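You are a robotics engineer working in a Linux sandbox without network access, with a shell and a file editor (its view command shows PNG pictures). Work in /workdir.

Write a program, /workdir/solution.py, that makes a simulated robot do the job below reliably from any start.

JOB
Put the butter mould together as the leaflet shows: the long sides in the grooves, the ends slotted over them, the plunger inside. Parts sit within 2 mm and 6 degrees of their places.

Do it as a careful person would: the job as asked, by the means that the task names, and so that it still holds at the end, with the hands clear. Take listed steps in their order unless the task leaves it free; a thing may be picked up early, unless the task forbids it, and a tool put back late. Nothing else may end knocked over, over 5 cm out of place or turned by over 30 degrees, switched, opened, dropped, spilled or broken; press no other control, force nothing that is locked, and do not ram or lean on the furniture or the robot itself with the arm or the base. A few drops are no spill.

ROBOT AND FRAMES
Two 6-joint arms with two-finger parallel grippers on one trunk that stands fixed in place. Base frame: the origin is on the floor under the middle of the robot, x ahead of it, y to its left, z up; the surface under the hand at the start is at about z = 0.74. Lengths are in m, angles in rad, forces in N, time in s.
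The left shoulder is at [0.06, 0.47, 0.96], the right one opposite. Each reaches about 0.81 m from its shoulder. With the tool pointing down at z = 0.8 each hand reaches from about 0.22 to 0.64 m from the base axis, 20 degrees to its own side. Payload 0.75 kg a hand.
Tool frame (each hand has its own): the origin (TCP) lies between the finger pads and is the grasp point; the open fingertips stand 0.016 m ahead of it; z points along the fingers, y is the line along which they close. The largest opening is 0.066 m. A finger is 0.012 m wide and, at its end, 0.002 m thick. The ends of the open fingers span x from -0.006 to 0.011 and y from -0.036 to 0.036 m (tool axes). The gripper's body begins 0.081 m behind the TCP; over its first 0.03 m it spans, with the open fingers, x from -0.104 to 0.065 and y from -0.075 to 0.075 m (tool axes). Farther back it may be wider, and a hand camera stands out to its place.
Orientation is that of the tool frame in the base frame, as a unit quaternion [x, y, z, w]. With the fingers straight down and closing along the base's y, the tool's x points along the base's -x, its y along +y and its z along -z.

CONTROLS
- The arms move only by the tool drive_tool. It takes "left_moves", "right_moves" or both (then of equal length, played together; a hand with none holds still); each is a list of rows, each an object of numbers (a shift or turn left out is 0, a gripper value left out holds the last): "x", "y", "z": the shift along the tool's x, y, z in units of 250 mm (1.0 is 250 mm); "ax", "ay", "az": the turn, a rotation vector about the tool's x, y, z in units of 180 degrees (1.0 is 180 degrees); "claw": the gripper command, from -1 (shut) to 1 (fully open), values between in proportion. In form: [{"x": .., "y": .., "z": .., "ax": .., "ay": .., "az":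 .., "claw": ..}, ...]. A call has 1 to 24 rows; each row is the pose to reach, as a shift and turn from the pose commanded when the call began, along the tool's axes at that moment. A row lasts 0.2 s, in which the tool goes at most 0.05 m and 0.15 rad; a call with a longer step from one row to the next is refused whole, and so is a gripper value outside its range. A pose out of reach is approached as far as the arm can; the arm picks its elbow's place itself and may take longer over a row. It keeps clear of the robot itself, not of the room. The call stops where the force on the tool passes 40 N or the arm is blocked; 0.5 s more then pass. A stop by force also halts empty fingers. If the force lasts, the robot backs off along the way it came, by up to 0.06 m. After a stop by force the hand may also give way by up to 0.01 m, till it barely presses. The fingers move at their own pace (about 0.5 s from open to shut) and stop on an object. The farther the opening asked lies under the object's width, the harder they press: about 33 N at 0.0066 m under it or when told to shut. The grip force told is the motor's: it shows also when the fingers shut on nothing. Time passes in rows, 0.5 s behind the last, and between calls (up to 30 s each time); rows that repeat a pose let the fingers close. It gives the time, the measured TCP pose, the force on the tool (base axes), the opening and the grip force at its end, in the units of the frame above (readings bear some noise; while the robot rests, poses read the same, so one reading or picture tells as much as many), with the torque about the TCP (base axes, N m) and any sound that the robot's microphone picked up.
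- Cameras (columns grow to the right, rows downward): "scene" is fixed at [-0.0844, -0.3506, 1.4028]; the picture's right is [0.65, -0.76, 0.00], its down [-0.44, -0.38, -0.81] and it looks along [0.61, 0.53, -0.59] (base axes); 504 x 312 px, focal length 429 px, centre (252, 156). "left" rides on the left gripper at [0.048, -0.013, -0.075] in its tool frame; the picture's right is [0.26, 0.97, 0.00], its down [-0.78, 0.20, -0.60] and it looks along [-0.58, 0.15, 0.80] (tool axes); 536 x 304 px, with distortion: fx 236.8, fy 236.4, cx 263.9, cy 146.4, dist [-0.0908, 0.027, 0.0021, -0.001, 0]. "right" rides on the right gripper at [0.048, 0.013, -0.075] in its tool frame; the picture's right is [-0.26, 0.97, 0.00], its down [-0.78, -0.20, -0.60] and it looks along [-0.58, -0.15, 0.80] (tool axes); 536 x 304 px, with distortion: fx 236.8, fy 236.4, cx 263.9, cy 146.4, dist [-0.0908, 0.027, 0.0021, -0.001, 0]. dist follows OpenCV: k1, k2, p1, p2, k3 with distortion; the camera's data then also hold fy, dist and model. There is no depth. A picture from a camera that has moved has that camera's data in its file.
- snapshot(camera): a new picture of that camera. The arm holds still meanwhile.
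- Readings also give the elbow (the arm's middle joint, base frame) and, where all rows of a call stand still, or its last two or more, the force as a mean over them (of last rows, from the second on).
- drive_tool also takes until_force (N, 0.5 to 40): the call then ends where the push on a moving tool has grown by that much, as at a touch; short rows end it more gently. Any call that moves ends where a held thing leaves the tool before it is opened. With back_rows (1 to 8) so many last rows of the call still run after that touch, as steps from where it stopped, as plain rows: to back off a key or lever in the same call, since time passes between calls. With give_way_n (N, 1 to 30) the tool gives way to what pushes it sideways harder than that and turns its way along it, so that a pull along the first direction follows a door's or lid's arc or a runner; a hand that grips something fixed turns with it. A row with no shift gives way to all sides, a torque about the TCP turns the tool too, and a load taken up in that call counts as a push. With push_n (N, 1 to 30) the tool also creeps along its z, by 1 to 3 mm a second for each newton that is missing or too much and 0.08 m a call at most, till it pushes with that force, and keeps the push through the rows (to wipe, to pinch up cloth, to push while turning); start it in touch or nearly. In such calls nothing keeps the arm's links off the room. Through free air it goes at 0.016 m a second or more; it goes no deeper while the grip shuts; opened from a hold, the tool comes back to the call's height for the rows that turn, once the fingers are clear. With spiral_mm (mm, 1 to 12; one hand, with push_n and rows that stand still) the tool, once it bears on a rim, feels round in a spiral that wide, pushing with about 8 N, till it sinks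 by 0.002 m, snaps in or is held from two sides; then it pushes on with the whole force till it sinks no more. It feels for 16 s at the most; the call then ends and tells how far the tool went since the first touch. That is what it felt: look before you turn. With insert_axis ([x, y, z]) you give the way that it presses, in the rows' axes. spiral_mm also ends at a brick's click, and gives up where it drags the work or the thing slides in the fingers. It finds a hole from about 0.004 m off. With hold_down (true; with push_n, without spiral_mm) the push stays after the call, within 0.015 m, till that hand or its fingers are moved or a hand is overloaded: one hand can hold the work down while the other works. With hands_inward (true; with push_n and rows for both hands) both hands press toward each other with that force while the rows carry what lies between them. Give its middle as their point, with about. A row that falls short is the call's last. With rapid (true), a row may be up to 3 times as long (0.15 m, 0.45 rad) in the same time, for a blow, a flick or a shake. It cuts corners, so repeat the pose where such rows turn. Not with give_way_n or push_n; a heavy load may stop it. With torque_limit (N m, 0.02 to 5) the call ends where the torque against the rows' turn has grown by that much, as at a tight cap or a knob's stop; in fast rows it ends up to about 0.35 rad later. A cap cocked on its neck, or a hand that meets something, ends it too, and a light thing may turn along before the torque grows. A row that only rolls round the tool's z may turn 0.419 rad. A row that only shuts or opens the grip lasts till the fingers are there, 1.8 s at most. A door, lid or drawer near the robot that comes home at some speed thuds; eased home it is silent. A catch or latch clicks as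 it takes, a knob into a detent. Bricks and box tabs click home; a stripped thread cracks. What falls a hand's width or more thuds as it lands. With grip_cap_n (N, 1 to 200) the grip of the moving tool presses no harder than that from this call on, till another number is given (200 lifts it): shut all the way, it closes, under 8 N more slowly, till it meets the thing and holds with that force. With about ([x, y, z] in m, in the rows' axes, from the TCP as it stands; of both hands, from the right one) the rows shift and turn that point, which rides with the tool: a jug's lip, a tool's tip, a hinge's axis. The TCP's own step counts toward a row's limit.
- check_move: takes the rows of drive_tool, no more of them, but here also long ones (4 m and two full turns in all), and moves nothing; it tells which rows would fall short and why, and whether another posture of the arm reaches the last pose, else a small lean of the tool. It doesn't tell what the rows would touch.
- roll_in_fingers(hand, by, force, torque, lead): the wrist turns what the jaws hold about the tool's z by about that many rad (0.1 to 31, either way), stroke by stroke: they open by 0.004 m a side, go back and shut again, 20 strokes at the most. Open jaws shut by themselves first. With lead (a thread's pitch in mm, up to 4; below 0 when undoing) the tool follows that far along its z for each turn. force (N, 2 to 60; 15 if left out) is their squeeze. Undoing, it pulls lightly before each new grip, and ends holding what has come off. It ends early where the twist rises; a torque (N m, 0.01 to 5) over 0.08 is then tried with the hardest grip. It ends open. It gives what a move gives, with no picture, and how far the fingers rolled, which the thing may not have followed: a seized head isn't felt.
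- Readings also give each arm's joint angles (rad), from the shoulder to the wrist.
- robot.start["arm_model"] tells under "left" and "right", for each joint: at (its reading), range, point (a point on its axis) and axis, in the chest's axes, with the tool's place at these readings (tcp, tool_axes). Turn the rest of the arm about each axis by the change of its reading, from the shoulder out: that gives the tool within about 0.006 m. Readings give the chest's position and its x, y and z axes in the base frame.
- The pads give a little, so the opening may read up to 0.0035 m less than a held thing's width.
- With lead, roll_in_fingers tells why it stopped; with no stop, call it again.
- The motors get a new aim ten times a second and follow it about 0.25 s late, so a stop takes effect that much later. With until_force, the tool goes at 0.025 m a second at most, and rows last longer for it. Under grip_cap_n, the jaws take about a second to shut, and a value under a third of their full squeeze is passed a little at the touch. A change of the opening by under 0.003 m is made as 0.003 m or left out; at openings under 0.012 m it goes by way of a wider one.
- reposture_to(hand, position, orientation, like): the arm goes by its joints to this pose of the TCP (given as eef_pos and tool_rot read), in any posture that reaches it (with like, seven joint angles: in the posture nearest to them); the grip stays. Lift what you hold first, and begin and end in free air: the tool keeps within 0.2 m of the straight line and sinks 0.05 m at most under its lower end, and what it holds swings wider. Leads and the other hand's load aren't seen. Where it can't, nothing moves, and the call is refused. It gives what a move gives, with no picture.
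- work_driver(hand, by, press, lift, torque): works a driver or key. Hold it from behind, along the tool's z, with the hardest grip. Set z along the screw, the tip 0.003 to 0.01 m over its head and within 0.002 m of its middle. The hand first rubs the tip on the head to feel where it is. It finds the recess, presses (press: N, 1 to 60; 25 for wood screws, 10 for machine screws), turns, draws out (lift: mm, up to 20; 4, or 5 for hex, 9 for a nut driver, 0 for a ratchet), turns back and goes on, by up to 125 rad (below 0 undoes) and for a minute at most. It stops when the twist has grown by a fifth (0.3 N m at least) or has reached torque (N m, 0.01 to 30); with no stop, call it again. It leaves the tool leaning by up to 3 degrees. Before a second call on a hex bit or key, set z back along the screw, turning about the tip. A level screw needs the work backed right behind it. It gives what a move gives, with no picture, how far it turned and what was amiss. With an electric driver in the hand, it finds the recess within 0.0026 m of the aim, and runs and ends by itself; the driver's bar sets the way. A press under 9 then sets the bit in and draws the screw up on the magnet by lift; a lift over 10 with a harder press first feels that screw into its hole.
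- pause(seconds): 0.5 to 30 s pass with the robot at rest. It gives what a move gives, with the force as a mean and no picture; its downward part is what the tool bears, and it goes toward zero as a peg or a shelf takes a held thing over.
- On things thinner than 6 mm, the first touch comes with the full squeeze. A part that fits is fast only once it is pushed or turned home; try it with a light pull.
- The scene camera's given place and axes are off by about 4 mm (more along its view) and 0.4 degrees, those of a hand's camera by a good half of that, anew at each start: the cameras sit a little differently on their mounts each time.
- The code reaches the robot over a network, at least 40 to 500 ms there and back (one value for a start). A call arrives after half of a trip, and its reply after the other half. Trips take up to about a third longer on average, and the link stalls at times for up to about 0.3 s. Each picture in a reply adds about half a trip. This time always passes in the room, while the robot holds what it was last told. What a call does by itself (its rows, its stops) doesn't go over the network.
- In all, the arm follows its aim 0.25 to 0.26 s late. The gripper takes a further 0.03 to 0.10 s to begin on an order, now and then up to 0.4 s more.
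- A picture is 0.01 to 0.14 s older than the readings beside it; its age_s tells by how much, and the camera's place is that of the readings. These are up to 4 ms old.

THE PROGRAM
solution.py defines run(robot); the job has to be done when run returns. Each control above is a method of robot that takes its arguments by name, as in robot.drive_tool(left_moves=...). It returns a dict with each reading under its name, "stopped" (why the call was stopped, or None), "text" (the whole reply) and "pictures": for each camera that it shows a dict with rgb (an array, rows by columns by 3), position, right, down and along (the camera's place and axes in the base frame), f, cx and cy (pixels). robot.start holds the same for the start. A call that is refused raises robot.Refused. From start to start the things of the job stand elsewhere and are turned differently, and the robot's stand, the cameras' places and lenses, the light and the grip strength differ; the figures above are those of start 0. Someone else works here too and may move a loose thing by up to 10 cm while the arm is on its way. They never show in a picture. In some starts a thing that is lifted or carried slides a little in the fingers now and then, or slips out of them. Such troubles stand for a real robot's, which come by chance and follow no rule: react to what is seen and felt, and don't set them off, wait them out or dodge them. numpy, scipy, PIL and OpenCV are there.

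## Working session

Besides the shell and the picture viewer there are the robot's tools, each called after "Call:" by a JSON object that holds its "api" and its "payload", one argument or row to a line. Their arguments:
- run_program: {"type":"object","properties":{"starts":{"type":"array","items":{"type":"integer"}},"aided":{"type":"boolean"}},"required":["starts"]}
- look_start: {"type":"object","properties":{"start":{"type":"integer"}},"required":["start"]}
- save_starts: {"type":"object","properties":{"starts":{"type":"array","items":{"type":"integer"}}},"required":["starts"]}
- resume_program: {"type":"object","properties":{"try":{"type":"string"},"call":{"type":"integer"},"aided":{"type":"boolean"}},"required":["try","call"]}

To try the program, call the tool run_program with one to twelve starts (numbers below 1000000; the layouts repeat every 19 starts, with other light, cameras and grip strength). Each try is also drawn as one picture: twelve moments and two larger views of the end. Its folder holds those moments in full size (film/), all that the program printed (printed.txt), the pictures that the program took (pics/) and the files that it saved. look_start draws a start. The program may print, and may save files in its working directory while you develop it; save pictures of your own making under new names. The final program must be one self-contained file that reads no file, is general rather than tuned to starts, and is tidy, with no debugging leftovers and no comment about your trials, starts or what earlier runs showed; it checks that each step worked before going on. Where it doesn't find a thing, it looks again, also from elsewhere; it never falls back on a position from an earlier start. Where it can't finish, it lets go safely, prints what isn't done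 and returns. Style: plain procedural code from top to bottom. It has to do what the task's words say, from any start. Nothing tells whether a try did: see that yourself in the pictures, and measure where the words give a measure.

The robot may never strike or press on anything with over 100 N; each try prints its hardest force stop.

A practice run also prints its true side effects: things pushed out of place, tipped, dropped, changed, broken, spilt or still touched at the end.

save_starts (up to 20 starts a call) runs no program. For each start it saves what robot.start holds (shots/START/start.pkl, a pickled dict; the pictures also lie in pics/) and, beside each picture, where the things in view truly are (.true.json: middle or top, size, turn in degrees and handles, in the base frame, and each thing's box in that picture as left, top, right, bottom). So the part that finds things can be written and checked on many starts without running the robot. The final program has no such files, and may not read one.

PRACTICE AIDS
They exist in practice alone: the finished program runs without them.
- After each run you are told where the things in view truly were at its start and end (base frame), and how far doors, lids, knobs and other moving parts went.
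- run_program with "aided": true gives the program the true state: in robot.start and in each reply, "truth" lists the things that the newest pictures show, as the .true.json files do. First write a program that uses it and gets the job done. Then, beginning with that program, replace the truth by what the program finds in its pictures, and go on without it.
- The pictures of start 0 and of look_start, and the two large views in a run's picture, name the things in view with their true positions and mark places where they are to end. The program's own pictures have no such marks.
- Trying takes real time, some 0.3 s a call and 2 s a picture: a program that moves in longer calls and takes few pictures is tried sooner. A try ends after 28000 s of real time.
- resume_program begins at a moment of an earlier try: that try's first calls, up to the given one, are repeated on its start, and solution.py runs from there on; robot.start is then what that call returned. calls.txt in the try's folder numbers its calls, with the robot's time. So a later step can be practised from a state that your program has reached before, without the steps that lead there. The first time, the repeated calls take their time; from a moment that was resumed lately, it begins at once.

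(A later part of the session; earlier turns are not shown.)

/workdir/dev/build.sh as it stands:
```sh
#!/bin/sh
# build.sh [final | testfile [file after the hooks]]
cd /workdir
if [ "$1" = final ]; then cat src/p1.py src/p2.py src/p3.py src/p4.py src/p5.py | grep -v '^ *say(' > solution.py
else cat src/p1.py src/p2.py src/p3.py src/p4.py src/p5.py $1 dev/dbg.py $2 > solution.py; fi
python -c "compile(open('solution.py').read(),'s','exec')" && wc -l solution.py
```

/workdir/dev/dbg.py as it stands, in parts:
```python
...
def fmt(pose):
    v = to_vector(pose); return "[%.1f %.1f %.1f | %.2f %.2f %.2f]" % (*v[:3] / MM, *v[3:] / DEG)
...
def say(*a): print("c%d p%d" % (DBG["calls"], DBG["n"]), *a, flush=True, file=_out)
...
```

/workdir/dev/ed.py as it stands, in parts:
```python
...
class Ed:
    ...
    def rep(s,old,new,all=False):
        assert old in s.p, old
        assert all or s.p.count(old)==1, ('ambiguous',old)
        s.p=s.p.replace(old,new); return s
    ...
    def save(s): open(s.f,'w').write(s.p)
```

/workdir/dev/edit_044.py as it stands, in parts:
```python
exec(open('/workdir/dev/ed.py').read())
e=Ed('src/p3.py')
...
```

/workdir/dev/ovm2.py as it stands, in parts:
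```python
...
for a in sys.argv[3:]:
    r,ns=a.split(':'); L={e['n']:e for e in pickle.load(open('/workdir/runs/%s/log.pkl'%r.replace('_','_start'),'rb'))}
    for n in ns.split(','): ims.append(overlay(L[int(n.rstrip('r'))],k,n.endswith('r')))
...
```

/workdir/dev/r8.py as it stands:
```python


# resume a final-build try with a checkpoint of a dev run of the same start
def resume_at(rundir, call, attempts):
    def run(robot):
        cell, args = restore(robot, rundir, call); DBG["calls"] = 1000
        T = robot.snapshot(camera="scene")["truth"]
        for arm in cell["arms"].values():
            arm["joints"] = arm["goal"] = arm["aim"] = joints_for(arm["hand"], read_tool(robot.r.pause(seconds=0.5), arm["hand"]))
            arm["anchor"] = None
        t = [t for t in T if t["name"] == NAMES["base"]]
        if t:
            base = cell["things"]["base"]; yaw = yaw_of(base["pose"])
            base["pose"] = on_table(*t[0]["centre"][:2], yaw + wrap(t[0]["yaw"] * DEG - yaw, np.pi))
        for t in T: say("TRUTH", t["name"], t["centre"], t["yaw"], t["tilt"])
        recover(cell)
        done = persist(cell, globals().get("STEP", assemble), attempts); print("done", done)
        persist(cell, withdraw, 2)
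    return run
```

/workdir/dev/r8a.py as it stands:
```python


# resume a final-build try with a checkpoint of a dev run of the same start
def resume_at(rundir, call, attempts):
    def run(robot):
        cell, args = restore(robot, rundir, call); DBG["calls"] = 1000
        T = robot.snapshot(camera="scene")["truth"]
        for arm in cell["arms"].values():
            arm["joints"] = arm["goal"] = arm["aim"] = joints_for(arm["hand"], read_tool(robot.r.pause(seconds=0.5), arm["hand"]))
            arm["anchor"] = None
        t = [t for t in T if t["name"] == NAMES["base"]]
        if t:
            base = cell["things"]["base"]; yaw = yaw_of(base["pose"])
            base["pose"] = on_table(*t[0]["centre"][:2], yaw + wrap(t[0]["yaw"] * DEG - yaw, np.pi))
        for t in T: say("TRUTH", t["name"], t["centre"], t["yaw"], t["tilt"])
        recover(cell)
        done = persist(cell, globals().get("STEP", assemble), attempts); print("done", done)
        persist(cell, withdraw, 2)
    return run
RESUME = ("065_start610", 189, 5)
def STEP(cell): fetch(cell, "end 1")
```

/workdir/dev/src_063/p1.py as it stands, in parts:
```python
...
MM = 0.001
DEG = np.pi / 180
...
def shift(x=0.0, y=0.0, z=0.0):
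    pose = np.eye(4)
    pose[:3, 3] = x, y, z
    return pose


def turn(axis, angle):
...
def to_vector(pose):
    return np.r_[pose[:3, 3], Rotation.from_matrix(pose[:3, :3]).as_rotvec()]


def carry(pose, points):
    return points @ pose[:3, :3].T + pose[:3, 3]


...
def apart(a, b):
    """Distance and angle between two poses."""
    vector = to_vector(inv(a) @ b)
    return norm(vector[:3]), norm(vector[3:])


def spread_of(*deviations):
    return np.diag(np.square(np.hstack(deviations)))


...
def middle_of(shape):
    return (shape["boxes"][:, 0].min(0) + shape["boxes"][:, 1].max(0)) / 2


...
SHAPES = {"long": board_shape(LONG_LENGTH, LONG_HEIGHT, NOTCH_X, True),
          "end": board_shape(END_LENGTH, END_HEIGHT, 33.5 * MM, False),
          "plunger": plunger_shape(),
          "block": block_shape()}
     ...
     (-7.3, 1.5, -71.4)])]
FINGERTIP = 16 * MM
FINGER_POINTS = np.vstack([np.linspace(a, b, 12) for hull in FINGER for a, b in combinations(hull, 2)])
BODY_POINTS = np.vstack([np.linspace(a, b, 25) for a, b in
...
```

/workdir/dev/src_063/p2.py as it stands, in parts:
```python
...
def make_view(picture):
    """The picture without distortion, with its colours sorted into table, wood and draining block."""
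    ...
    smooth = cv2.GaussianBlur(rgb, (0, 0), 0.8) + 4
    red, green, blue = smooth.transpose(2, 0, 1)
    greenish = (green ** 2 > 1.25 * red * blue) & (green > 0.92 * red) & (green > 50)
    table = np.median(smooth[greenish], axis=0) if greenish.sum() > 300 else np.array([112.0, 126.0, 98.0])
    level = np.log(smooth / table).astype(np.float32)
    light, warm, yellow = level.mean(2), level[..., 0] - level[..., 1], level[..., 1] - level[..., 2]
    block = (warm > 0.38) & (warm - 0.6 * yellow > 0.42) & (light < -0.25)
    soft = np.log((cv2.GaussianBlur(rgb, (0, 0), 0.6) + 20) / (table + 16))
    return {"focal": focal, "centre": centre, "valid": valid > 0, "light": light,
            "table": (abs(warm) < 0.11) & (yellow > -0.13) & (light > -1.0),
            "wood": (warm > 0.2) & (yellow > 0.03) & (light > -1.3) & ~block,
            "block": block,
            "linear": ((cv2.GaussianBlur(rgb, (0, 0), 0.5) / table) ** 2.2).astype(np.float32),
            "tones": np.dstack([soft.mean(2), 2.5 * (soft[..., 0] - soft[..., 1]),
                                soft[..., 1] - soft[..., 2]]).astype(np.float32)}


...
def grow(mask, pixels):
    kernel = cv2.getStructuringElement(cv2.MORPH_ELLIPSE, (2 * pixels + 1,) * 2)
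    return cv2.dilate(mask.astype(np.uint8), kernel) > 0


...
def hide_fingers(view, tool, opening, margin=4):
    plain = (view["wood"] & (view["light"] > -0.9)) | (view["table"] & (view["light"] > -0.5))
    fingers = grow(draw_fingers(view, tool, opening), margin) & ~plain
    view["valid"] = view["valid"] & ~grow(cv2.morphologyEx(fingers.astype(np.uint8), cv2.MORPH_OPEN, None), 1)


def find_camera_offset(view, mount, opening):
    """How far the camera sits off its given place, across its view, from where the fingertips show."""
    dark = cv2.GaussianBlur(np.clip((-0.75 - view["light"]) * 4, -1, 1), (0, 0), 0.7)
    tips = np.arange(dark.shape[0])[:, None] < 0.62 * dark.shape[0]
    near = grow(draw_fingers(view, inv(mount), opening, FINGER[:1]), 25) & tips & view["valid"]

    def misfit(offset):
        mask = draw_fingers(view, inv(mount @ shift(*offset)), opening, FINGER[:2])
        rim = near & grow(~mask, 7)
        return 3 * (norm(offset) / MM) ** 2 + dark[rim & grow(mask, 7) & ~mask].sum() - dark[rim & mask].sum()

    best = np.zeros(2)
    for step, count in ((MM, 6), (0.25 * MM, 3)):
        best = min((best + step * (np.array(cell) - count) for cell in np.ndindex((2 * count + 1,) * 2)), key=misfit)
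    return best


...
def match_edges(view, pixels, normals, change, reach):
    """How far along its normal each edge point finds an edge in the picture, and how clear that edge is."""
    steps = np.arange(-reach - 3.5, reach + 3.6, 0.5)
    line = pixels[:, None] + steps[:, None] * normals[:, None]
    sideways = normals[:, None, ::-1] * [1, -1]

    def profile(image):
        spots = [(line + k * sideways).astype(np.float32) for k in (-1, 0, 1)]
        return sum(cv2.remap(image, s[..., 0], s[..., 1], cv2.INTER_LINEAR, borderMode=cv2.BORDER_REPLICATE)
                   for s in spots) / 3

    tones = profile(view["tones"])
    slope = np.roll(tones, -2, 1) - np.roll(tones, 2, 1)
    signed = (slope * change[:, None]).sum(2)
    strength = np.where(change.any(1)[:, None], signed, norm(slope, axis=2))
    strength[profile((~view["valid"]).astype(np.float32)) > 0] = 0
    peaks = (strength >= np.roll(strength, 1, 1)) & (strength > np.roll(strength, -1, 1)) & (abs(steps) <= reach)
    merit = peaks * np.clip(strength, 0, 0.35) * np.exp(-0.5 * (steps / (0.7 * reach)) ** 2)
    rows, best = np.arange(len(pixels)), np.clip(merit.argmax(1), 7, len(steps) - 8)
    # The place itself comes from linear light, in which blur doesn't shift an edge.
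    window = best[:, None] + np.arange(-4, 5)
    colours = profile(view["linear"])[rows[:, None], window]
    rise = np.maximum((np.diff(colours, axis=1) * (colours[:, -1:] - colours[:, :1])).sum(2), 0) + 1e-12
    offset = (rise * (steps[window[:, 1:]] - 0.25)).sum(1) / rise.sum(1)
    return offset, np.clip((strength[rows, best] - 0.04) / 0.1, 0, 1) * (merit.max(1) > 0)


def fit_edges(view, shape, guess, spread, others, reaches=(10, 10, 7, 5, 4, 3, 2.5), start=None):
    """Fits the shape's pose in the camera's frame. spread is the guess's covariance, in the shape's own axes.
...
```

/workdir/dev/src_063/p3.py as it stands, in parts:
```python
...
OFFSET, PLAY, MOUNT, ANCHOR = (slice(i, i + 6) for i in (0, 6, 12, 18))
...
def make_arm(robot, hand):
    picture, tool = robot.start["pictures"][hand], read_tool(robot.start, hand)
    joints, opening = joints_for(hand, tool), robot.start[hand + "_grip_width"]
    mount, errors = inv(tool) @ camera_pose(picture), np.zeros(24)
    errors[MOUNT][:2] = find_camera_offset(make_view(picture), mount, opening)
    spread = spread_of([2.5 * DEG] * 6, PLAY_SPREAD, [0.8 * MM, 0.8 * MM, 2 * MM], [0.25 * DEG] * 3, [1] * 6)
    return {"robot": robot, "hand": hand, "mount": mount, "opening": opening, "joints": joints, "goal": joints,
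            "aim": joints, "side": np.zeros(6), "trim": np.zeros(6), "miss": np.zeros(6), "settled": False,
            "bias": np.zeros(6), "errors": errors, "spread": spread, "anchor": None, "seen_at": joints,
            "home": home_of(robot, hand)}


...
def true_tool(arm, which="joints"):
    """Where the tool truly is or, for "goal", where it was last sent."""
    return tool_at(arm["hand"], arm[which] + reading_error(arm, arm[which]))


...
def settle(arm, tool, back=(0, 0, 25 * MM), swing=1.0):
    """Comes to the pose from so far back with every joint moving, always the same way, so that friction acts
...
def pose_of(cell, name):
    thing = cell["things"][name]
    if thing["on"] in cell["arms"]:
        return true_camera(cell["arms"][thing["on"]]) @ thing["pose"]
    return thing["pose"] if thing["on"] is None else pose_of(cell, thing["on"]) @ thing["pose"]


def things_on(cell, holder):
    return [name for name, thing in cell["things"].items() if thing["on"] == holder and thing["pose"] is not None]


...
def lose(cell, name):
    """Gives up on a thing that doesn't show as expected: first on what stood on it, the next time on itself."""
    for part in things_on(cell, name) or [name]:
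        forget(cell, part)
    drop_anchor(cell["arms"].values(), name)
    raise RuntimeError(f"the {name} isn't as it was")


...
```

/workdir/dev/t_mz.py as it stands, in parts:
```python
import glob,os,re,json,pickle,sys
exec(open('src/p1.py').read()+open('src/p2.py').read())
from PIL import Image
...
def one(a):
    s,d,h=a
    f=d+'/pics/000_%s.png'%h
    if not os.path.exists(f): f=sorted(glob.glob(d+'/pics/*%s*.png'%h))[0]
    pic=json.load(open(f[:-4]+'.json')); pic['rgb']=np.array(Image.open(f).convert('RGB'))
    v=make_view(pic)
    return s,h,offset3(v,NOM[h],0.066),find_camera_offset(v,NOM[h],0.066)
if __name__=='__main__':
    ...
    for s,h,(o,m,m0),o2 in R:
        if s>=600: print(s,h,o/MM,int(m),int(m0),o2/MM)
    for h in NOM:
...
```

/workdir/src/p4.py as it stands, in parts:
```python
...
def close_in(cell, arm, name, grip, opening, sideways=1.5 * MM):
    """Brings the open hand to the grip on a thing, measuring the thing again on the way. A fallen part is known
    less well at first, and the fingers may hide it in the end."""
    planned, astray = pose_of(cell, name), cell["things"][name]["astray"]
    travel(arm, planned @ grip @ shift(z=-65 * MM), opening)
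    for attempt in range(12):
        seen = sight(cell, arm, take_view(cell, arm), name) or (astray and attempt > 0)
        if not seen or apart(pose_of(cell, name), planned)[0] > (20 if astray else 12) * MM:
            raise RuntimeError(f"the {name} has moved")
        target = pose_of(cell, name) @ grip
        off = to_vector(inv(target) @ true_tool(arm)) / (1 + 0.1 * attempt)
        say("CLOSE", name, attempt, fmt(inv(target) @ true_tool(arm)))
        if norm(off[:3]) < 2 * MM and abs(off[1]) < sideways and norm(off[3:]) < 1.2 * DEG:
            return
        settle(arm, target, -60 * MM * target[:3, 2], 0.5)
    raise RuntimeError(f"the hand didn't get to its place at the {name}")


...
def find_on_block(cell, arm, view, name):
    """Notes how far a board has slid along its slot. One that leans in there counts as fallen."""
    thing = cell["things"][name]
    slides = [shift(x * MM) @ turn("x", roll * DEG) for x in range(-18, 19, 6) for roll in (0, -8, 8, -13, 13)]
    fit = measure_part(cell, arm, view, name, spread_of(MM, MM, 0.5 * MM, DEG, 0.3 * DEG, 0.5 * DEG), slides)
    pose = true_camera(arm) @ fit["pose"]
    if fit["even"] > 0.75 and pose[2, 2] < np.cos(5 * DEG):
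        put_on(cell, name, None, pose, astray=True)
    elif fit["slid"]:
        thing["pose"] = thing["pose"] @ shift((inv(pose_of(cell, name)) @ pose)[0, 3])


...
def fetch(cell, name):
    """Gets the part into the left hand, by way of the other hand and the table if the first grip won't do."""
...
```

```bash
cd /workdir; sed -i 's/offset3(v,NOM\[h\],0.066)/offset3(v,NOM[h],0.066+float(sys.argv[2])*MM)/; s/if s>=600: print/if s in (601,607,610,611): print/' dev/t_mz.py; cat >> dev/t_mz.py <<'E'
    print('misfit',np.mean([r[2][1] for r in R]))
E
python dev/t_mz.py 540 0 | tail -1;  python dev/t_mz.py 540 1.7; python dev/t_mz.py 540 3.4 | tail -3
```

```text
misfit -6636.671393334173
601 left [-2.6 -0.8  6.7] -6579 -5080 [-0.2  2.2]
601 right [-1.5  2.   1.2] -6671 -6578 [-2.  3.]
607 left [-1.1  2.   5.6] -7053 -5893 [1.  4.5]
607 right [ 1.2  0.2 -4.4] -6432 -5295 [ 1.2 -1. ]
610 left [-1.2 -2.8 -4.4] -6232 -5063 [-1.2 -3.8]
610 right [ 0.   0.  -8.1] -6770 -4821 [ 0.2 -2.2]
611 left [-0.4 -1.5 -1.6] -6637 -6483 [-0.2 -1.8]
611 right [ 1.2 -0.8  0. ] -4930 -4931 [ 0.8 -0.5]
left 31 mean [-0.1 -0.7  0. ] sd [1.4 1.8 3. ] min [-3.5 -4.5 -4.8] max [2.2 2.3 6.7]
right 31 mean [ 0.4  0.2 -0.4] sd [1.6 1.1 3.1] min [-2.8 -2.8 -8.1] max [3.  2.2 4.4]
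misfit -6586.268266601563
left 31 mean [-0.2 -0.  -2.7] sd [1.5 1.9 3.1] min [-3.4 -4.1 -8. ] max [2.3 3.  4.4]
right 31 mean [ 0.4  1.  -3.4] sd [1.6 1.3 3. ] min [ -3.2  -2.  -10. ] max [3.2 4.2 2. ]
misfit -6509.2513648248505
```

```bash
cd /workdir; python dev/t_mz.py 100 1.7 | tail -3; cat > dev/t_mz2.py <<'E'
import pickle,glob,re,numpy as np
R={(s,h):o*1000 for s,h,(o,m,m0),o2 in pickle.load(open('dev/mz.pkl','rb'))}
rows=[]
for f in sorted(glob.glob('runs/0[3-6]*_start*/dbg.txt')):
    s=int(re.search(r'start(\d+)',f).group(1)); t=open(f).read()
    m=re.search(r'left offsets .* mount \[(.*)\]',t)
    if m and (s,'left') in R and 'fit_in plunger' in t and t.startswith('c') and int(t.split()[0][1:])<20: rows.append(np.r_[s,R[s,'left'],np.array(m.group(1).split(),float)[:3]])
A=np.array(rows); print(len(A))
for i in range(3): print('xyz'[i],'corr %.2f'%np.corrcoef(A[:,1+i],A[:,4+i])[0,1],'fit',np.polyfit(A[:,1+i],A[:,4+i],1).round(2),'resid sd %.2f'%np.std(A[:,4+i]-A[:,1+i]))
E
python dev/t_mz2.py
```

```text
left 137 mean [-0.1 -0.7 -0.3] sd [1.4 1.5 3. ] min [-3.5 -4.5 -8.8] max [4.1 2.6 6.7]
right 137 mean [ 0.6  0.3 -0.7] sd [1.5 1.3 2.8] min [-3.6 -3.2 -8.1] max [5.3 3.3 5.1]
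misfit -6589.348163759551
52
x corr 0.97 fit [1.03 0.43] resid sd 0.45
y corr 0.74 fit [0.85 0.47] resid sd 1.03
z corr 0.96 fit [ 0.69 -0.34] resid sd 1.27
```

```bash
cd /workdir; cmp solution.py dev/final_063.py && echo "solution = final_063"; diff -r src dev/src_063; python - <<'E'
exec(open('/workdir/dev/ed.py').read())
e=Ed('src/p2.py')
e.rep('''    """How far the camera sits off its given place, across its view, from where the fingertips show."""
''','''    """How far the camera sits off its given place, from where the open fingertips show and how far apart."""
    opening += 2 * PAD_GIVE
''')
e.rep('''        return 3 * (norm(offset) / MM) ** 2 + dark[rim & grow(mask, 7) & ~mask].sum() - dark[rim & mask].sum()

    best = np.zeros(2)
    for step, count in ((MM, 6), (0.25 * MM, 3)):
        best = min((best + step * (np.array(cell) - count) for cell in np.ndindex((2 * count + 1,) * 2)), key=misfit)
    return best
''','''        return 3 * norm(offset / scale) ** 2 + dark[rim & grow(mask, 7) & ~mask].sum() - dark[rim & mask].sum()

    best, scale = np.zeros(3), np.array([1, 1, 2]) * MM
    for step, count in ((1.5, 4), (0.7, 2), (0.25, 2)):
        cells = product(range(-count, count + 1), repeat=3)
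        best = min((best + step * scale * cell for cell in cells), key=misfit)
    return best
''')
e.save()
e=Ed('src/p1.py')
e.rep('''FINGERTIP = 16 * MM
''','''FINGERTIP, PAD_GIVE = 16 * MM, 0.8 * MM
''')
e.save()
e=Ed('src/p3.py')
e.rep("errors[MOUNT][:2] = find","errors[MOUNT][:3] = find")
e.rep("[0.8 * MM, 0.8 * MM, 2 * MM]","[0.8 * MM, 0.8 * MM, 1.2 * MM]")
e.save()
e=Ed('src/p4.py')
e.rep('''    less well at first, and the fingers may hide it in the end."""
''','''    less well at first, and the fingers may hide it in the end. A hand that is held up a little short stays there."""
''')
e.rep('''        if norm(off[:3]) < 2 * MM and abs(off[1]) < sideways''','''        off[2] /= min(max(attempt, 1), 3) if off[2] < 0 else 1
        if norm(off[:3]) < 2 * MM and abs(off[1]) < sideways''')
e.save()
E
cat > dev/t_lean.py <<'E'
"find_on_block on logged views: t_lean.py rundir n..."
import pickle,sys,time
exec(open('src/p1.py').read()+open('src/p2.py').read())
np.set_printoptions(precision=1,suppress=True)
L={e['n']:e for e in pickle.load(open('runs/%s/log.pkl'%sys.argv[1],'rb'))}
for n in map(int,sys.argv[2:]):
    e=L[n]; v=make_view(e['picture']); hide_fingers(v,*e['fingers']); f=e['fits'][-1]
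    shape=SHAPES['end' if len(f['shape']['points'])==len(SHAPES['end']['points']) else 'long']
    loose=f['spread']+spread_of(1.5 * MM, 0, 4 * MM, 0.5 * DEG, 3 * DEG, 0.3 * DEG)
    print(n,'stay %.2f %.0f'%(f['fit']['even'],f['fit']['support']))
    for h in (0,10,25,40,50):
        t=time.time()
        F=[fit_edges(v,shape,f['guess']@shift(x*MM,0,h*MM)@turn('x',r*DEG)@shift(z=-h*MM),loose,f['others']) for x in range(-18,19,6) for r in (0,-8,8,-13,13)]
        b=max(F,key=lambda f:f['even']); print('  pivot',h,'%.2f %.0f'%(b['even'],b['support']),to_vector(inv(f['guess'])@b['pose'])/np.repeat([MM,DEG],3),'%.1fs'%(time.time()-t))
E
python dev/t_lean.py 066_start610 3 6 9
```

```text
solution = final_063
diff -r src/p4.py dev/src_063/p4.py
108d107
<         say("CLOSE", name, attempt, fmt(inv(target) @ true_tool(arm)))
3 stay 0.74 54
  pivot 0 0.78 58 [ 1.5  0.1 -0.9 -0.7 -1.6 -0.4] 2.4s
  pivot 10 0.78 58 [ 1.5  0.1 -0.9 -0.7 -1.6 -0.4] 2.3s
  pivot 25 0.97 73 [  1.   -8.1  -2.8 -12.3  -0.5  -0.2] 2.3s
  pivot 40 1.00 76 [  0.8  -9.8  -0.8 -12.9  -0.8  -0.2] 2.3s
  pivot 50 1.00 77 [  0.3 -10.9   0.6 -13.2  -0.6  -0.1] 2.3s
6 stay 0.72 51
  pivot 0 0.78 58 [ 1.7  0.1 -1.2 -0.8 -1.5 -0.5] 2.4s
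  pivot 10 0.78 58 [ 1.7  0.1 -1.2 -0.8 -1.5 -0.5] 2.3s
  pivot 25 0.96 72 [  1.1  -8.2  -2.6 -12.2  -0.6  -0.2] 2.4s
  pivot 40 1.00 76 [ -0.1 -10.4   0.4 -12.6  -0.2   0.1] 2.3s
  pivot 50 1.00 76 [  0.4 -10.9   0.6 -13.2  -0.6  -0.1] 2.4s
9 stay 0.72 53
  pivot 0 0.77 55 [  8.2  -2.9 -11.9 -12.6  -0.5   0. ] 2.4s
  pivot 10 0.73 56 [ 0.4 -0.2 -0.2 -0.3 -0.6 -0.2] 2.4s
  pivot 25 0.95 71 [  1.1  -8.2  -2.7 -12.2  -0.6  -0.2] 2.5s
  pivot 40 0.99 76 [  0.9  -9.9  -0.6 -12.9  -0.9  -0.2] 2.4s
  pivot 50 0.99 77 [  0.3 -11.    0.8 -13.2  -0.7  -0.1] 2.4s
```

```bash
cd /workdir; python - <<'E'
exec(open('/workdir/dev/ed.py').read())
e=Ed('src/p4.py')
e.rep('''    """Notes how far a board has slid along its slot. One that leans in there counts as fallen."""
    thing = cell["things"][name]
    slides = [shift(x * MM) @ turn("x", roll * DEG) for x in range(-18, 19, 6) for roll in (0, -8, 8, -13, 13)]
''','''    """Notes how far a board has slid along its slot. One that leans in there counts as fallen; the block may have
    been measured to suit its foot or its top."""
    thing = cell["things"][name]
    slides = [shift(x * MM, 0, z) @ turn("x", roll * DEG) @ shift(z=-z)
              for x, roll, z in product(range(-18, 19, 6), (0, -8, 8, -13, 13), (0, 45 * MM))]
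''')
e.save()
e=Ed('src/p3.py')
e.rep('''    """Gives up on a thing that doesn't show as expected: first on what stood on it, the next time on itself."""
    for part in things_on(cell, name) or [name]:
''','''    """Gives up on a thing that doesn't show as expected: first on the uppermost parts on it, last on itself."""
    feet = {part: cell["things"][part]["pose"][2, 3] for part in things_on(cell, name)}
    for part in [part for part in feet if feet[part] > max(feet.values()) - 3 * MM] or [name]:
''')
e.save()
E
cat > dev/t_gain.py <<'E'
"t_gain.py src_dir rundir target... : refits the logged fits with the exposure changed"
import pickle,sys
exec(open(sys.argv[1]+'/p1.py').read()+open(sys.argv[1]+'/p2.py').read())
cv2.setNumThreads(1)
np.set_printoptions(precision=2,suppress=True)
L=[e for e in pickle.load(open('runs/%s/log.pkl'%sys.argv[2],'rb')) if 'fingers' in e and e['fits']]
for target in map(float,sys.argv[3:]):
    rows=[]
    for e in L:
        rgb=np.asarray(e['picture']['rgb'],float); p=dict(e['picture'],rgb=np.clip(np.round(rgb*target),0,255).astype(np.uint8))
        v=make_view(p); hide_fingers(v,*e['fingers'])
        for f in e['fits'][:3]:
            if f['fit']['match']<.8 or f['fit']['support']<20: continue
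            g=fit_edges(v,f['shape'],f['guess'],f['spread'],f['others'],*f['a'],**f['k'])
            m=middle_of(f['shape']); d=carry(g['pose'],m)-carry(f['fit']['pose'],m)
            rows.append((g['match'],g['even'],norm(d[:2])/MM,abs(d[2])/MM,apart(g['pose'],f['fit']['pose'])[1]/DEG))
    A=np.array(rows)
    print('gain',target,len(A),'match p5,25,50',np.percentile(A[:,0],[5,25,50]),'<.55: %d'%(A[:,0]<.55).sum(),'even<.7: %d'%(A[:,1]<.7).sum(),'across mm p50,90',np.percentile(A[:,2],[50,90]),'along',np.percentile(A[:,3],[50,90]),'deg',np.percentile(A[:,4],[50,90]))
E
python dev/t_gain.py src 065_start610 0.45 0.6 1 1.3 1.5 1.7 2.0 2.3 &
python dev/t_gain.py src 065_start600 0.45 1.5 2.0 > dev/o.txt; wait; cat dev/o.txt
python - <<'E'
from PIL import Image; import numpy as np
for f in ('runs/063_start611/pics/000_right.png','runs/063_start611/pics/000_left.png','runs/063_start610/pics/000_left.png','runs/060_start407/pics/000_left.png'):
    a=np.array(Image.open(f).convert('RGB')); print(f,np.percentile(a[...,1],[10,25,40,50,75]),np.percentile(a[...,2],[10,25,40,50,75]))
E
```

```text
gain 0.45 132 match p5,25,50 [0.84 0.92 0.94] <.55: 4 even<.7: 5 across mm p50,90 [0.02 0.08] along [0.02 0.12] deg [0.02 0.05]
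gain 0.6 132 match p5,25,50 [0.85 0.92 0.94] <.55: 4 even<.7: 5 across mm p50,90 [0.01 0.04] along [0.01 0.06] deg [0.01 0.03]
gain 1.0 132 match p5,25,50 [0.86 0.92 0.95] <.55: 4 even<.7: 5 across mm p50,90 [0.   0.01] along [0.   0.01] deg [0.   0.01]
gain 1.3 132 match p5,25,50 [0.86 0.92 0.95] <.55: 4 even<.7: 5 across mm p50,90 [0.02 0.14] along [0.02 0.31] deg [0.02 0.09]
gain 1.5 132 match p5,25,50 [0.81 0.91 0.94] <.55: 5 even<.7: 6 across mm p50,90 [0.1  0.36] along [0.11 0.66] deg [0.06 0.21]
gain 1.7 132 match p5,25,50 [0.67 0.83 0.92] <.55: 5 even<.7: 10 across mm p50,90 [0.18 0.69] along [0.19 1.21] deg [0.1  0.36]
gain 2.0 132 match p5,25,50 [0.47 0.62 0.81] <.55: 16 even<.7: 50 across mm p50,90 [0.2  1.05] along [0.18 1.55] deg [0.12 0.54]
gain 2.3 132 match p5,25,50 [0.32 0.49 0.64] <.55: 43 even<.7: 89 across mm p50,90 [0.21 1.01] along [0.23 1.12] deg [0.13 0.58]
gain 0.45 248 match p5,25,50 [0.82 0.9  0.94] <.55: 5 even<.7: 5 across mm p50,90 [0.02 0.05] along [0.02 0.07] deg [0.02 0.04]
gain 1.5 248 match p5,25,50 [0.76 0.88 0.92] <.55: 5 even<.7: 9 across mm p50,90 [0.12 0.51] along [0.19 0.82] deg [0.08 0.28]
gain 2.0 248 match p5,25,50 [0.35 0.56 0.68] <.55: 59 even<.7: 126 across mm p50,90 [0.22 0.93] along [0.29 1.21] deg [0.12 0.51]
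runs/063_start611/pics/000_right.png [ 61.  75. 201. 253. 255.] [ 47.  60. 152. 194. 223.]
runs/063_start611/pics/000_left.png [ 25.  37.  99. 122. 142.] [ 18.  28.  70.  85. 107.]
runs/063_start610/pics/000_left.png [ 30.  41. 103. 120. 147.] [ 23.  32.  71.  88. 111.]
runs/060_start407/pics/000_left.png [ 44.  55. 174. 198. 228.] [ 36.  45. 135. 154. 187.]
```

```bash
cd /workdir; rm -rf dev/x_a dev/x_b; cp -r src dev/x_a; cp -r src dev/x_b; python - <<'E'
exec(open('/workdir/dev/ed.py').read())
for d,full in (('dev/x_a',0),('dev/x_b',1)):
    e=Ed(d+'/p2.py')
    e.rep('''            "block": block,
''','''            "block": block, "glare": (rgb > 250).astype(np.float32),
''')
    e.rep('''    strength = np.where(change.any(1)[:, None], signed, norm(slope, axis=2))
''','''    glare = profile(view["glare"]) > 0
    strength = np.where((change.any(1) & ~glare[..., 1].any(1))[:, None], signed, norm(slope, axis=2))
''')
    if full: e.rep('''    colours = profile(view["linear"])[rows[:, None], window]
''','''    colours = profile(view["linear"])[rows[:, None], window]
    colours *= np.where(glare[rows[:, None], window].any(1, keepdims=True), 0.2, 1)
''')
    e.save()
E
python dev/t_gain.py dev/x_a 065_start610 1 1.5 1.7 2.0 > dev/o1.txt &
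python dev/t_gain.py dev/x_b 065_start610 1 1.5 1.7 2.0 > dev/o.txt; wait; cat dev/o1.txt dev/o.txt
```

```text
gain 1.0 132 match p5,25,50 [0.86 0.92 0.95] <.55: 4 even<.7: 5 across mm p50,90 [0.   0.01] along [0.   0.01] deg [0.   0.01]
gain 1.5 132 match p5,25,50 [0.81 0.91 0.94] <.55: 4 even<.7: 6 across mm p50,90 [0.1  0.35] along [0.11 0.63] deg [0.06 0.21]
gain 1.7 132 match p5,25,50 [0.67 0.85 0.92] <.55: 6 even<.7: 8 across mm p50,90 [0.18 0.68] along [0.2  1.14] deg [0.11 0.37]
gain 2.0 132 match p5,25,50 [0.52 0.75 0.85] <.55: 7 even<.7: 27 across mm p50,90 [0.19 1.02] along [0.22 1.32] deg [0.12 0.55]
gain 1.0 132 match p5,25,50 [0.86 0.92 0.95] <.55: 4 even<.7: 5 across mm p50,90 [0.   0.01] along [0.   0.01] deg [0.   0.01]
gain 1.5 132 match p5,25,50 [0.78 0.89 0.93] <.55: 5 even<.7: 6 across mm p50,90 [0.08 0.37] along [0.09 0.58] deg [0.06 0.3 ]
gain 1.7 132 match p5,25,50 [0.58 0.82 0.9 ] <.55: 6 even<.7: 12 across mm p50,90 [0.16 0.87] along [0.21 1.03] deg [0.1  0.54]
gain 2.0 132 match p5,25,50 [0.49 0.73 0.84] <.55: 8 even<.7: 26 across mm p50,90 [0.19 1.1 ] along [0.22 1.05] deg [0.12 0.56]
```

```bash
cd /workdir; rm -rf dev/x_b; cp -r src dev/x_b; python - <<'E'
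exec(open('/workdir/dev/ed.py').read())
e=Ed('dev/x_b/p2.py')
e.rep('''"valid": valid > 0, "light": light,
''','''"valid": valid > 0, "light": light, "overexposed": table[1] > 215,
''')
e.rep('''    strength = np.where(change.any(1)[:, None], signed, norm(slope, axis=2))
''','''    strength = np.where(change.any(1)[:, None] & ~view["overexposed"], signed, norm(slope, axis=2))
''')
e.save()
E
python dev/t_gain.py dev/x_b 065_start610 1.5 1.7 2.0 2.3 > dev/o.txt &
python dev/t_gain.py dev/x_a 065_start610 2.3; python - <<'E'
import json,glob
exec(open('src/p1.py').read()+open('src/p2.py').read().replace('"light": light,','"light": light, "tab": table,'))
from PIL import Image
for f in sorted(glob.glob('runs/063_start611/pics/*right.png'))[:12]+sorted(glob.glob('runs/060_start407/pics/*left.png'))[:60:6]:
    p=json.load(open(f[:-4]+'.json')); p['rgb']=np.array(Image.open(f).convert('RGB')); v=make_view(p); print(f[5:],v['tab'].round(),'wood %.2f table %.2f'%(v['wood'].mean(),v['table'].mean()))
E
wait; cat dev/o.txt
```

```text
gain 2.3 132 match p5,25,50 [0.37 0.62 0.79] <.55: 25 even<.7: 44 across mm p50,90 [0.22 1.12] along [0.18 1.1 ] deg [0.12 0.74]
063_start611/pics/000_right.png [210. 234. 179.] wood 0.03 table 0.36
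063_start611/pics/009_right.png [175. 194. 145.] wood 0.04 table 0.17
063_start611/pics/077_right.png [216. 234. 150.] wood 0.07 table 0.04
063_start611/pics/083_right.png [203. 224. 163.] wood 0.03 table 0.17
063_start611/pics/125_right.png [204. 220. 147.] wood 0.08 table 0.05
063_start611/pics/131_right.png [194. 215. 158.] wood 0.03 table 0.18
063_start611/pics/203_right.png [222. 239. 149.] wood 0.07 table 0.03
063_start611/pics/209_right.png [195. 216. 159.] wood 0.02 table 0.17
063_start611/pics/245_right.png [228. 244. 153.] wood 0.08 table 0.03
063_start611/pics/250_right.png [195. 216. 159.] wood 0.03 table 0.17
063_start611/pics/370_right.png [235. 258. 199.] wood 0.11 table 0.45
063_start611/pics/375_right.png [195. 216. 159.] wood 0.02 table 0.17
060_start407/pics/000_left.png [201. 221. 177.] wood 0.05 table 0.43
060_start407/pics/026_left.png [209. 230. 181.] wood 0.13 table 0.39
060_start407/pics/050_left.png [191. 208. 167.] wood 0.15 table 0.34
060_start407/pics/069_left.png [201. 221. 177.] wood 0.20 table 0.35
060_start407/pics/091_left.png [177. 196. 154.] wood 0.07 table 0.39
060_start407/pics/107_left.png [211. 231. 185.] wood 0.27 table 0.29
060_start407/pics/154_left.png [194. 211. 165.] wood 0.08 table 0.48
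060_start407/pics/174_left.png [201. 219. 174.] wood 0.25 table 0.27
060_start407/pics/227_left.png [194. 212. 170.] wood 0.03 table 0.50
060_start407/pics/241_left.png [233. 254. 205.] wood 0.21 table 0.30
gain 1.5 132 match p5,25,50 [0.84 0.91 0.94] <.55: 5 even<.7: 6 across mm p50,90 [0.1 0.4] along [0.1  0.69] deg [0.06 0.29]
gain 1.7 132 match p5,25,50 [0.64 0.86 0.93] <.55: 6 even<.7: 8 across mm p50,90 [0.18 0.68] along [0.19 1.01] deg [0.11 0.4 ]
gain 2.0 132 match p5,25,50 [0.48 0.68 0.84] <.55: 10 even<.7: 37 across mm p50,90 [0.19 1.01] along [0.2  1.34] deg [0.13 0.56]
gain 2.3 132 match p5,25,50 [0.32 0.54 0.74] <.55: 36 even<.7: 62 across mm p50,90 [0.2  1.16] along [0.23 1.2 ] deg [0.12 0.71]
```

```bash
cd /workdir; rm -rf dev/x_a dev/x_b; python - <<'E'
exec(open('/workdir/dev/ed.py').read())
e=Ed('src/p2.py')
e.rep('''            "block": block,
''','''            "block": block,
            "glare": ((rgb[..., 1] > 250) & (table[1] > 185)).astype(np.float32),
''')
e.rep('''    strength = np.where(change.any(1)[:, None], signed, norm(slope, axis=2))
''','''    # Glare takes the colour out of an edge, so any change counts there.
    coloured = change.any(1) & ~profile(view["glare"]).any(1)
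    strength = np.where(coloured[:, None], signed, norm(slope, axis=2))
''')
e.save()
E
python dev/t_gain.py src 065_start610 1 2.0
cat dev/r8.py > dev/r8a.py; cat >> dev/r8a.py <<'E'
RESUME = ("065_start610", 189, 5)
def STEP(cell): fetch(cell, "end 1")
E
dev/build.sh "" dev/r8a.py
```

```text
gain 1.0 132 match p5,25,50 [0.86 0.92 0.95] <.55: 4 even<.7: 5 across mm p50,90 [0.   0.01] along [0.   0.01] deg [0.   0.01]
gain 2.0 132 match p5,25,50 [0.49 0.73 0.84] <.55: 9 even<.7: 34 across mm p50,90 [0.19 1.02] along [0.21 1.33] deg [0.13 0.55]
2211 solution.py
```

Call:
{"api": "resume_program", "payload": {
  "try": "063_start610",
  "call": 241,
  "aided": true
}}

```text
start 610: the program ran to its end; ended at 613 s after 64 calls; force stops 0; side effects: none; picture: runs/067_start610/film.png
truly, at the start (base frame, m): butter mould base middle [0.522, 0.15, 0.751], turned 148.0 degrees; long mould side middle [0.453, 0.587, 0.778], turned -23.0 degrees; short mould end middle [0.446, -0.133, 0.774], turned 9.0 degrees; long mould side middle [0.431, 0.536, 0.778], turned -23.0 degrees; short mould end middle [0.454, -0.189, 0.774], turned 9.0 degrees; butter mould plunger middle [0.568, 0.37, 0.783], turned -179.0 degrees; draining block middle [0.45, -0.161, 0.75], turned -81.0 degrees
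truly, at the end (base frame, m): butter mould base middle [0.466, 0.187, 0.751], turned 148.0 degrees; long mould side middle [0.448, 0.159, 0.785], turned -32.0 degrees; short mould end middle [0.364, 0.024, 0.766], turned 124.0 degrees; long mould side middle [0.483, 0.215, 0.785], turned -32.0 degrees; short mould end middle [0.512, 0.158, 0.788], turned 58.0 degrees; butter mould plunger middle [0.568, 0.37, 0.783], turned -179.0 degrees; knurled brass nut middle [0.46, -0.55, 0.746], turned -90.0 degrees; new flame crown middle [0.5, -0.43, 0.747], turned -90.0 degrees; burnt flame crown middle [0.46, -0.64, 0.747], turned -90.0 degrees; pan support middle [0.6, -0.56, 0.759], turned -90.0 degrees; enamel burner cap middle [0.64, -0.42, 0.744], turned -90.0 degrees; draining block middle [0.453, -0.174, 0.75], turned -80.0 degrees
done True
cpu 15 s, pictures 18
```

```bash
cd /workdir; cp dev/final_063.py solution.py; grep -v "TRUTH\|VIEW" runs/067_start610/dbg.txt | cut -c1-190 | head -60; grep CHECKPOINT runs/065_start600/dbg.txt | tr '\n' ';' | cut -c1-900
```

```text
c1001 p1 CHECKPOINT recover
c1010 p1 CHECKPOINT fetch end 1
c1010 p1 CHECKPOINT take end 1
c1014 p2 sight right end rack FAILED fits 5 m0.38 s51 z0.7 moved [0.0 0.0 0.0 | 0.00 0.00 0.00]
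c1016 p3 sight right end rack ok fits 5 m0.62 s57 z0.6 moved [-0.6 5.8 -0.0 | -0.00 -0.00 -0.56]
c1016 p3 part end 1 SLID(0.72/51) e1.00 s76 moved [0.2 -10.6 0.5 | -13.08 -0.43 0.02] true-est [-2.  1.  1.] tilt 14
c1016 p3 sight right end rack FAILED fits 5 m0.36 s8 z0.2 moved [0.0 0.0 0.0 | -0.00 -0.00 -0.00]
c1016 p3 GRIP end 1 right [0.0 0.0 34.6 | 0.00 180.00 0.00] at [450.2 -142.8 748.5 | -13.02 -1.38 8.27]
c1018 p4 sight right end 1 ok fits 1 m0.93 s95 z1.0 moved [5.4 -3.4 -0.3 | -0.78 -0.21 0.26]
c1018 p4 CLOSE end 1 0 [6.5 4.5 -66.7 | -1.01 0.03 0.03]
c1020 p5 sight right end 1 ok fits 1 m0.97 s104 z0.9 moved [0.6 0.1 0.2 | -0.10 -0.32 0.12]
c1020 p5 CLOSE end 1 1 [1.4 3.0 -7.2 | -0.62 0.07 -0.21]
c1022 p6 sight right end 1 ok fits 1 m0.95 s103 z2.8 moved [-0.1 0.1 -0.0 | 0.01 0.05 -0.10]
c1022 p6 CLOSE end 1 2 [-1.4 2.9 -7.2 | -0.40 -0.50 0.16]
c1024 p7 sight right end 1 ok fits 1 m0.97 s102 z3.1 moved [0.1 -0.2 -0.2 | 0.04 -0.04 0.12]
c1024 p7 CLOSE end 1 3 [-0.6 2.4 -7.1 | -0.77 -0.41 0.14]
c1026 p8 sight right end 1 ok fits 1 m0.95 s101 z3.8 moved [-0.0 0.0 -0.1 | 0.02 0.03 0.08]
c1026 p8 CLOSE end 1 4 [-0.1 2.8 -7.2 | -0.50 -0.65 0.21]
c1028 p9 sight right end 1 ok fits 1 m0.95 s102 z3.8 moved [-0.3 0.0 0.0 | 0.01 -0.02 -0.02]
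c1028 p9 CLOSE end 1 5 [-0.7 2.1 -7.0 | -0.22 -0.37 0.39]
c1030 p10 sight right end 1 ok fits 1 m0.97 s103 z1.7 moved [0.0 0.0 -0.0 | 0.04 -0.08 0.04]
c1030 p10 CLOSE end 1 6 [-0.5 2.3 -6.9 | -0.33 -0.37 0.19]
c1032 p11 sight right end 1 ok fits 1 m0.96 s103 z1.3 moved [0.1 -0.0 -0.0 | 0.02 -0.07 0.02]
c1032 p11 CLOSE end 1 7 [0.5 0.9 -6.5 | -0.15 0.03 0.16]
c1035 p12 part end 1 ok e0.99 s86 moved [-0.2 0.2 2.7 | 0.04 0.03 0.42] true-est [-7.  5.  3.] tilt 15
c1037 p13 part end 1 ok e1.00 s65 moved [-0.1 0.1 0.0 | -0.00 0.04 -0.05] true-est [-7.  2. -0.] tilt 2
c1042 p13 CHECKPOINT take end 1
c1046 p14 sight left end 1 ok fits 1 m0.99 s127 z1.4 moved [-3.7 9.2 0.0 | -0.00 0.00 -0.37]
c1046 p14 GRIP end 1 left [0.0 0.0 34.6 | 180.00 0.00 0.00] at [371.7 2.3 740.0 | -0.00 0.00 55.71]
c1048 p15 sight left end 1 ok fits 1 m0.98 s113 z0.6 moved [-0.5 0.3 -0.0 | 0.00 -0.00 -0.06]
c1048 p15 CLOSE end 1 0 [-0.6 1.5 -65.7 | -0.21 -0.15 0.08]
c1050 p16 sight left end 1 ok fits 1 m0.99 s138 z0.6 moved [0.1 -0.2 0.0 | 0.00 0.00 0.01]
c1050 p16 CLOSE end 1 1 [-0.9 -0.6 0.4 | -0.31 0.28 0.22]
c1053 p17 part end 1 ok e0.98 s79 moved [0.6 -0.1 0.3 | -0.11 0.16 -0.02] true-est [3. 0. 1.] tilt 0
c1055 p18 part end 1 SLID(0.09/1) e0.97 s79 moved [3.1 0.1 -28.3 | 0.07 -5.14 -0.16] true-est [  2.   0. -28.] tilt 5
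c1062 p18 left offsets [ 0.18  0.44 -0.66  0.21  2.01  0.54] mount [-0.82 -2.11 -4.61  0.02 -0.1  -0.11]
c1062 p18 right offsets [-0.14 -1.24  0.19 -0.99  0.35  1.69] mount [ 0.67 -3.89 -1.52 -0.11 -0.05 -0.01]
c17 p6 CHECKPOINT inspect;c29 p9 CHECKPOINT inspect;c29 p9 CHECKPOINT fetch long 1;c29 p9 CHECKPOINT take long 1;c40 p14 CHECKPOINT fit_in long 1;c96 p34 CHECKPOINT inspect;c102 p36 CHECKPOINT fetch long 2;c102 p36 CHECKPOINT take long 2;c111 p40 CHECKPOINT fit_in long 2;c176 p64 CHECKPOINT inspect;c182 p66 CHECKPOINT fetch end 2;c182 p66 CHECKPOINT take end 2;c200 p71 CHECKPOINT take end 2;c211 p75 CHECKPOINT fit_in end 2;c245 p83 CHECKPOINT inspect;c250 p85 CHECKPOINT fetch end 1;c250 p85 CHECKPOINT take end 1;c264 p88 CHECKPOINT take end 1;c281 p93 CHECKPOINT take end 1;c292 p97 CHECKPOINT fit_in end 1;c324 p104 CHECKPOINT inspect;c337 p108 CHECKPOINT inspect;c342 p110 CHECKPOINT fetch plunger;c342 p110 CHECKPOINT take plunger;c351 p114 CHECKPOINT fit_in plunger;c388 p124 CHECKPOINT inspect;c403 p129 CHECKPOINT inspect;c423 p136 CHECKPOINT inspect;c437 p140 CHECKPOINT inspect;c452 p14
```

```bash
cd /workdir; python - <<'E'
exec(open('/workdir/dev/ed.py').read())
e=Ed('src/p4.py')
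e.rep('''    less well at first, and the fingers may hide it in the end. A hand that is held up a little short stays there."""
''','''    less well at first, and the fingers may hide it in the end. Fingertips that are held up go less deep."""
''')
e.rep('''        off[2] /= min(max(attempt, 1), 3) if off[2] < 0 else 1
''','')
e.rep('''        target = pose_of(cell, name) @ grip
        off = to_vector(inv(target) @ true_tool(arm)) / (1 + 0.1 * attempt)
        say("CLOSE", name, attempt, fmt(inv(target) @ true_tool(arm)))
        if norm(off[:3]) < 2 * MM and abs(off[1]) < sideways and norm(off[3:]) < 1.2 * DEG:
            return
        settle(arm, target, -60 * MM * target[:3, 2], 0.5)
''','''        off = to_vector(inv(pose_of(cell, name) @ grip) @ true_tool(arm)) / (1 + 0.1 * attempt)
        say("CLOSE", name, attempt, fmt(inv(pose_of(cell, name) @ grip) @ true_tool(arm)))
        if norm(off[:3]) < 2 * MM and abs(off[1]) < sideways and norm(off[3:]) < 1.2 * DEG:
            return
        if attempt > 1 and off[2] < -2.5 * MM:
            if attempt > 3:
                break
            grip = grip @ shift(z=max(off[2] - 2.5 * MM, -9 * MM))
            arm["trim"] = arm["miss"] = np.zeros(6)
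        target = pose_of(cell, name) @ grip
        settle(arm, target, -60 * MM * target[:3, 2], 0.5)
''')
e.save()
E
dev/build.sh "" dev/r8a.py
```

```text
2215 solution.py
```

Call:
{"api": "resume_program", "payload": {
  "try": "063_start610",
  "call": 241,
  "aided": true
}}

```text
start 610: the program ran to its end; ended at 595 s after 56 calls; force stops 0; side effects: none; picture: runs/068_start610/film.png
truly, at the start (base frame, m): butter mould base middle [0.522, 0.15, 0.751], turned 148.0 degrees; long mould side middle [0.453, 0.587, 0.778], turned -23.0 degrees; short mould end middle [0.446, -0.133, 0.774], turned 9.0 degrees; long mould side middle [0.431, 0.536, 0.778], turned -23.0 degrees; short mould end middle [0.454, -0.189, 0.774], turned 9.0 degrees; butter mould plunger middle [0.568, 0.37, 0.783], turned -179.0 degrees; draining block middle [0.45, -0.161, 0.75], turned -81.0 degrees
truly, at the end (base frame, m): butter mould base middle [0.466, 0.187, 0.751], turned 148.0 degrees; long mould side middle [0.448, 0.159, 0.785], turned -32.0 degrees; short mould end middle [0.364, 0.024, 0.766], turned 124.0 degrees; long mould side middle [0.483, 0.215, 0.785], turned -32.0 degrees; short mould end middle [0.512, 0.158, 0.788], turned 58.0 degrees; butter mould plunger middle [0.568, 0.37, 0.783], turned -179.0 degrees; knurled brass nut middle [0.46, -0.55, 0.746], turned -90.0 degrees; new flame crown middle [0.5, -0.43, 0.747], turned -90.0 degrees; burnt flame crown middle [0.46, -0.64, 0.747], turned -90.0 degrees; pan support middle [0.6, -0.56, 0.759], turned -90.0 degrees; enamel burner cap middle [0.64, -0.42, 0.744], turned -90.0 degrees; draining block middle [0.45, -0.165, 0.75], turned -81.0 degrees
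done True
cpu 14 s, pictures 14
```

```bash
cd /workdir; grep -v "TRUTH\|VIEW" runs/068_start610/dbg.txt | cut -c1-190 | sed -n 4,30p; cat dev/r8.py > dev/r8b.py; cat >> dev/r8b.py <<'E'
RESUME = ("065_start600", 245, 8)
E
dev/build.sh "" dev/r8b.py
```

```text
c1014 p2 sight right end rack FAILED fits 5 m0.38 s52 z0.8 moved [0.0 0.0 0.0 | 0.00 0.00 0.00]
c1016 p3 sight right end rack ok fits 5 m0.61 s55 z0.6 moved [-0.7 5.8 -0.0 | -0.00 -0.00 -0.57]
c1016 p3 part end 1 SLID(0.72/50) e1.00 s76 moved [0.2 -10.5 0.4 | -13.03 -0.51 -0.04] true-est [-1.  1.  1.] tilt 14
c1016 p3 sight right end rack FAILED fits 5 m0.35 s8 z0.3 moved [0.0 0.0 0.0 | 0.00 0.00 0.00]
c1016 p3 GRIP end 1 right [0.0 0.0 34.6 | 0.00 180.00 0.00] at [450.2 -142.7 748.4 | -12.97 -1.45 8.21]
c1018 p4 sight right end 1 ok fits 1 m0.95 s96 z1.0 moved [5.1 -3.5 -0.4 | -0.89 -0.27 0.34]
c1018 p4 CLOSE end 1 0 [6.4 4.4 -66.4 | -0.96 0.19 0.04]
c1020 p5 sight right end 1 ok fits 1 m0.95 s104 z1.0 moved [0.8 -0.0 0.3 | -0.09 -0.19 0.10]
c1020 p5 CLOSE end 1 1 [2.0 3.0 -7.2 | -0.44 0.04 -0.20]
c1022 p6 sight right end 1 ok fits 1 m0.97 s103 z1.5 moved [-0.0 0.1 -0.1 | -0.01 -0.01 -0.03]
c1022 p6 CLOSE end 1 2 [-0.8 2.9 -7.3 | -0.35 -0.58 -0.06]
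c1024 p7 sight right end 1 ok fits 1 m0.97 s104 z2.2 moved [-0.0 -0.0 -0.1 | 0.03 -0.03 0.06]
c1024 p7 CLOSE end 1 3 [0.9 1.8 -1.0 | -0.25 -0.03 -0.06]
c1027 p8 part end 1 ok e0.88 s83 moved [-0.3 0.1 0.4 | 0.29 0.11 -0.15] true-est [-8.  7.  0.] tilt 14
c1029 p9 part end 1 SLID(0.65/59) e0.94 s64 moved [-1.9 0.3 0.9 | 0.01 0.79 -0.10] true-est [-8.  3. -0.] tilt 1
c1034 p9 CHECKPOINT take end 1
c1038 p10 sight left end 1 ok fits 1 m0.99 s128 z1.3 moved [-2.9 9.2 0.0 | -0.00 -0.00 -0.02]
c1038 p10 GRIP end 1 left [0.0 0.0 34.6 | 180.00 0.00 0.00] at [371.2 3.7 740.0 | -0.00 -0.00 55.43]
c1040 p11 sight left end 1 ok fits 1 m0.98 s114 z0.5 moved [-0.5 0.3 0.0 | 0.00 -0.00 -0.04]
c1040 p11 CLOSE end 1 0 [-1.1 0.6 -66.9 | -0.30 -0.37 0.10]
c1042 p12 sight left end 1 ok fits 1 m0.98 s135 z0.7 moved [0.2 -0.1 -0.0 | 0.00 0.00 -0.02]
c1042 p12 CLOSE end 1 1 [-1.5 0.6 -0.1 | -0.25 -0.05 0.17]
c1045 p13 part end 1 ok e0.98 s79 moved [-0.5 -0.1 1.0 | 0.06 0.42 0.06] true-est [ 2. -1.  1.] tilt 0
c1047 p14 part end 1 SLID(0.10/2) e0.97 s78 moved [3.4 -0.1 -27.8 | -0.13 -5.83 -0.22] true-est [  2.   0. -27.] tilt 6
c1054 p14 left offsets [ 0.16  0.44 -0.67  0.21  2.01  0.55] mount [-0.82 -2.12 -4.59  0.02 -0.1  -0.11]
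c1054 p14 right offsets [-0.17 -1.33  0.36 -1.05  0.25  1.6 ] mount [ 0.74 -3.86 -1.59 -0.1  -0.02  0.01]
2214 solution.py
```

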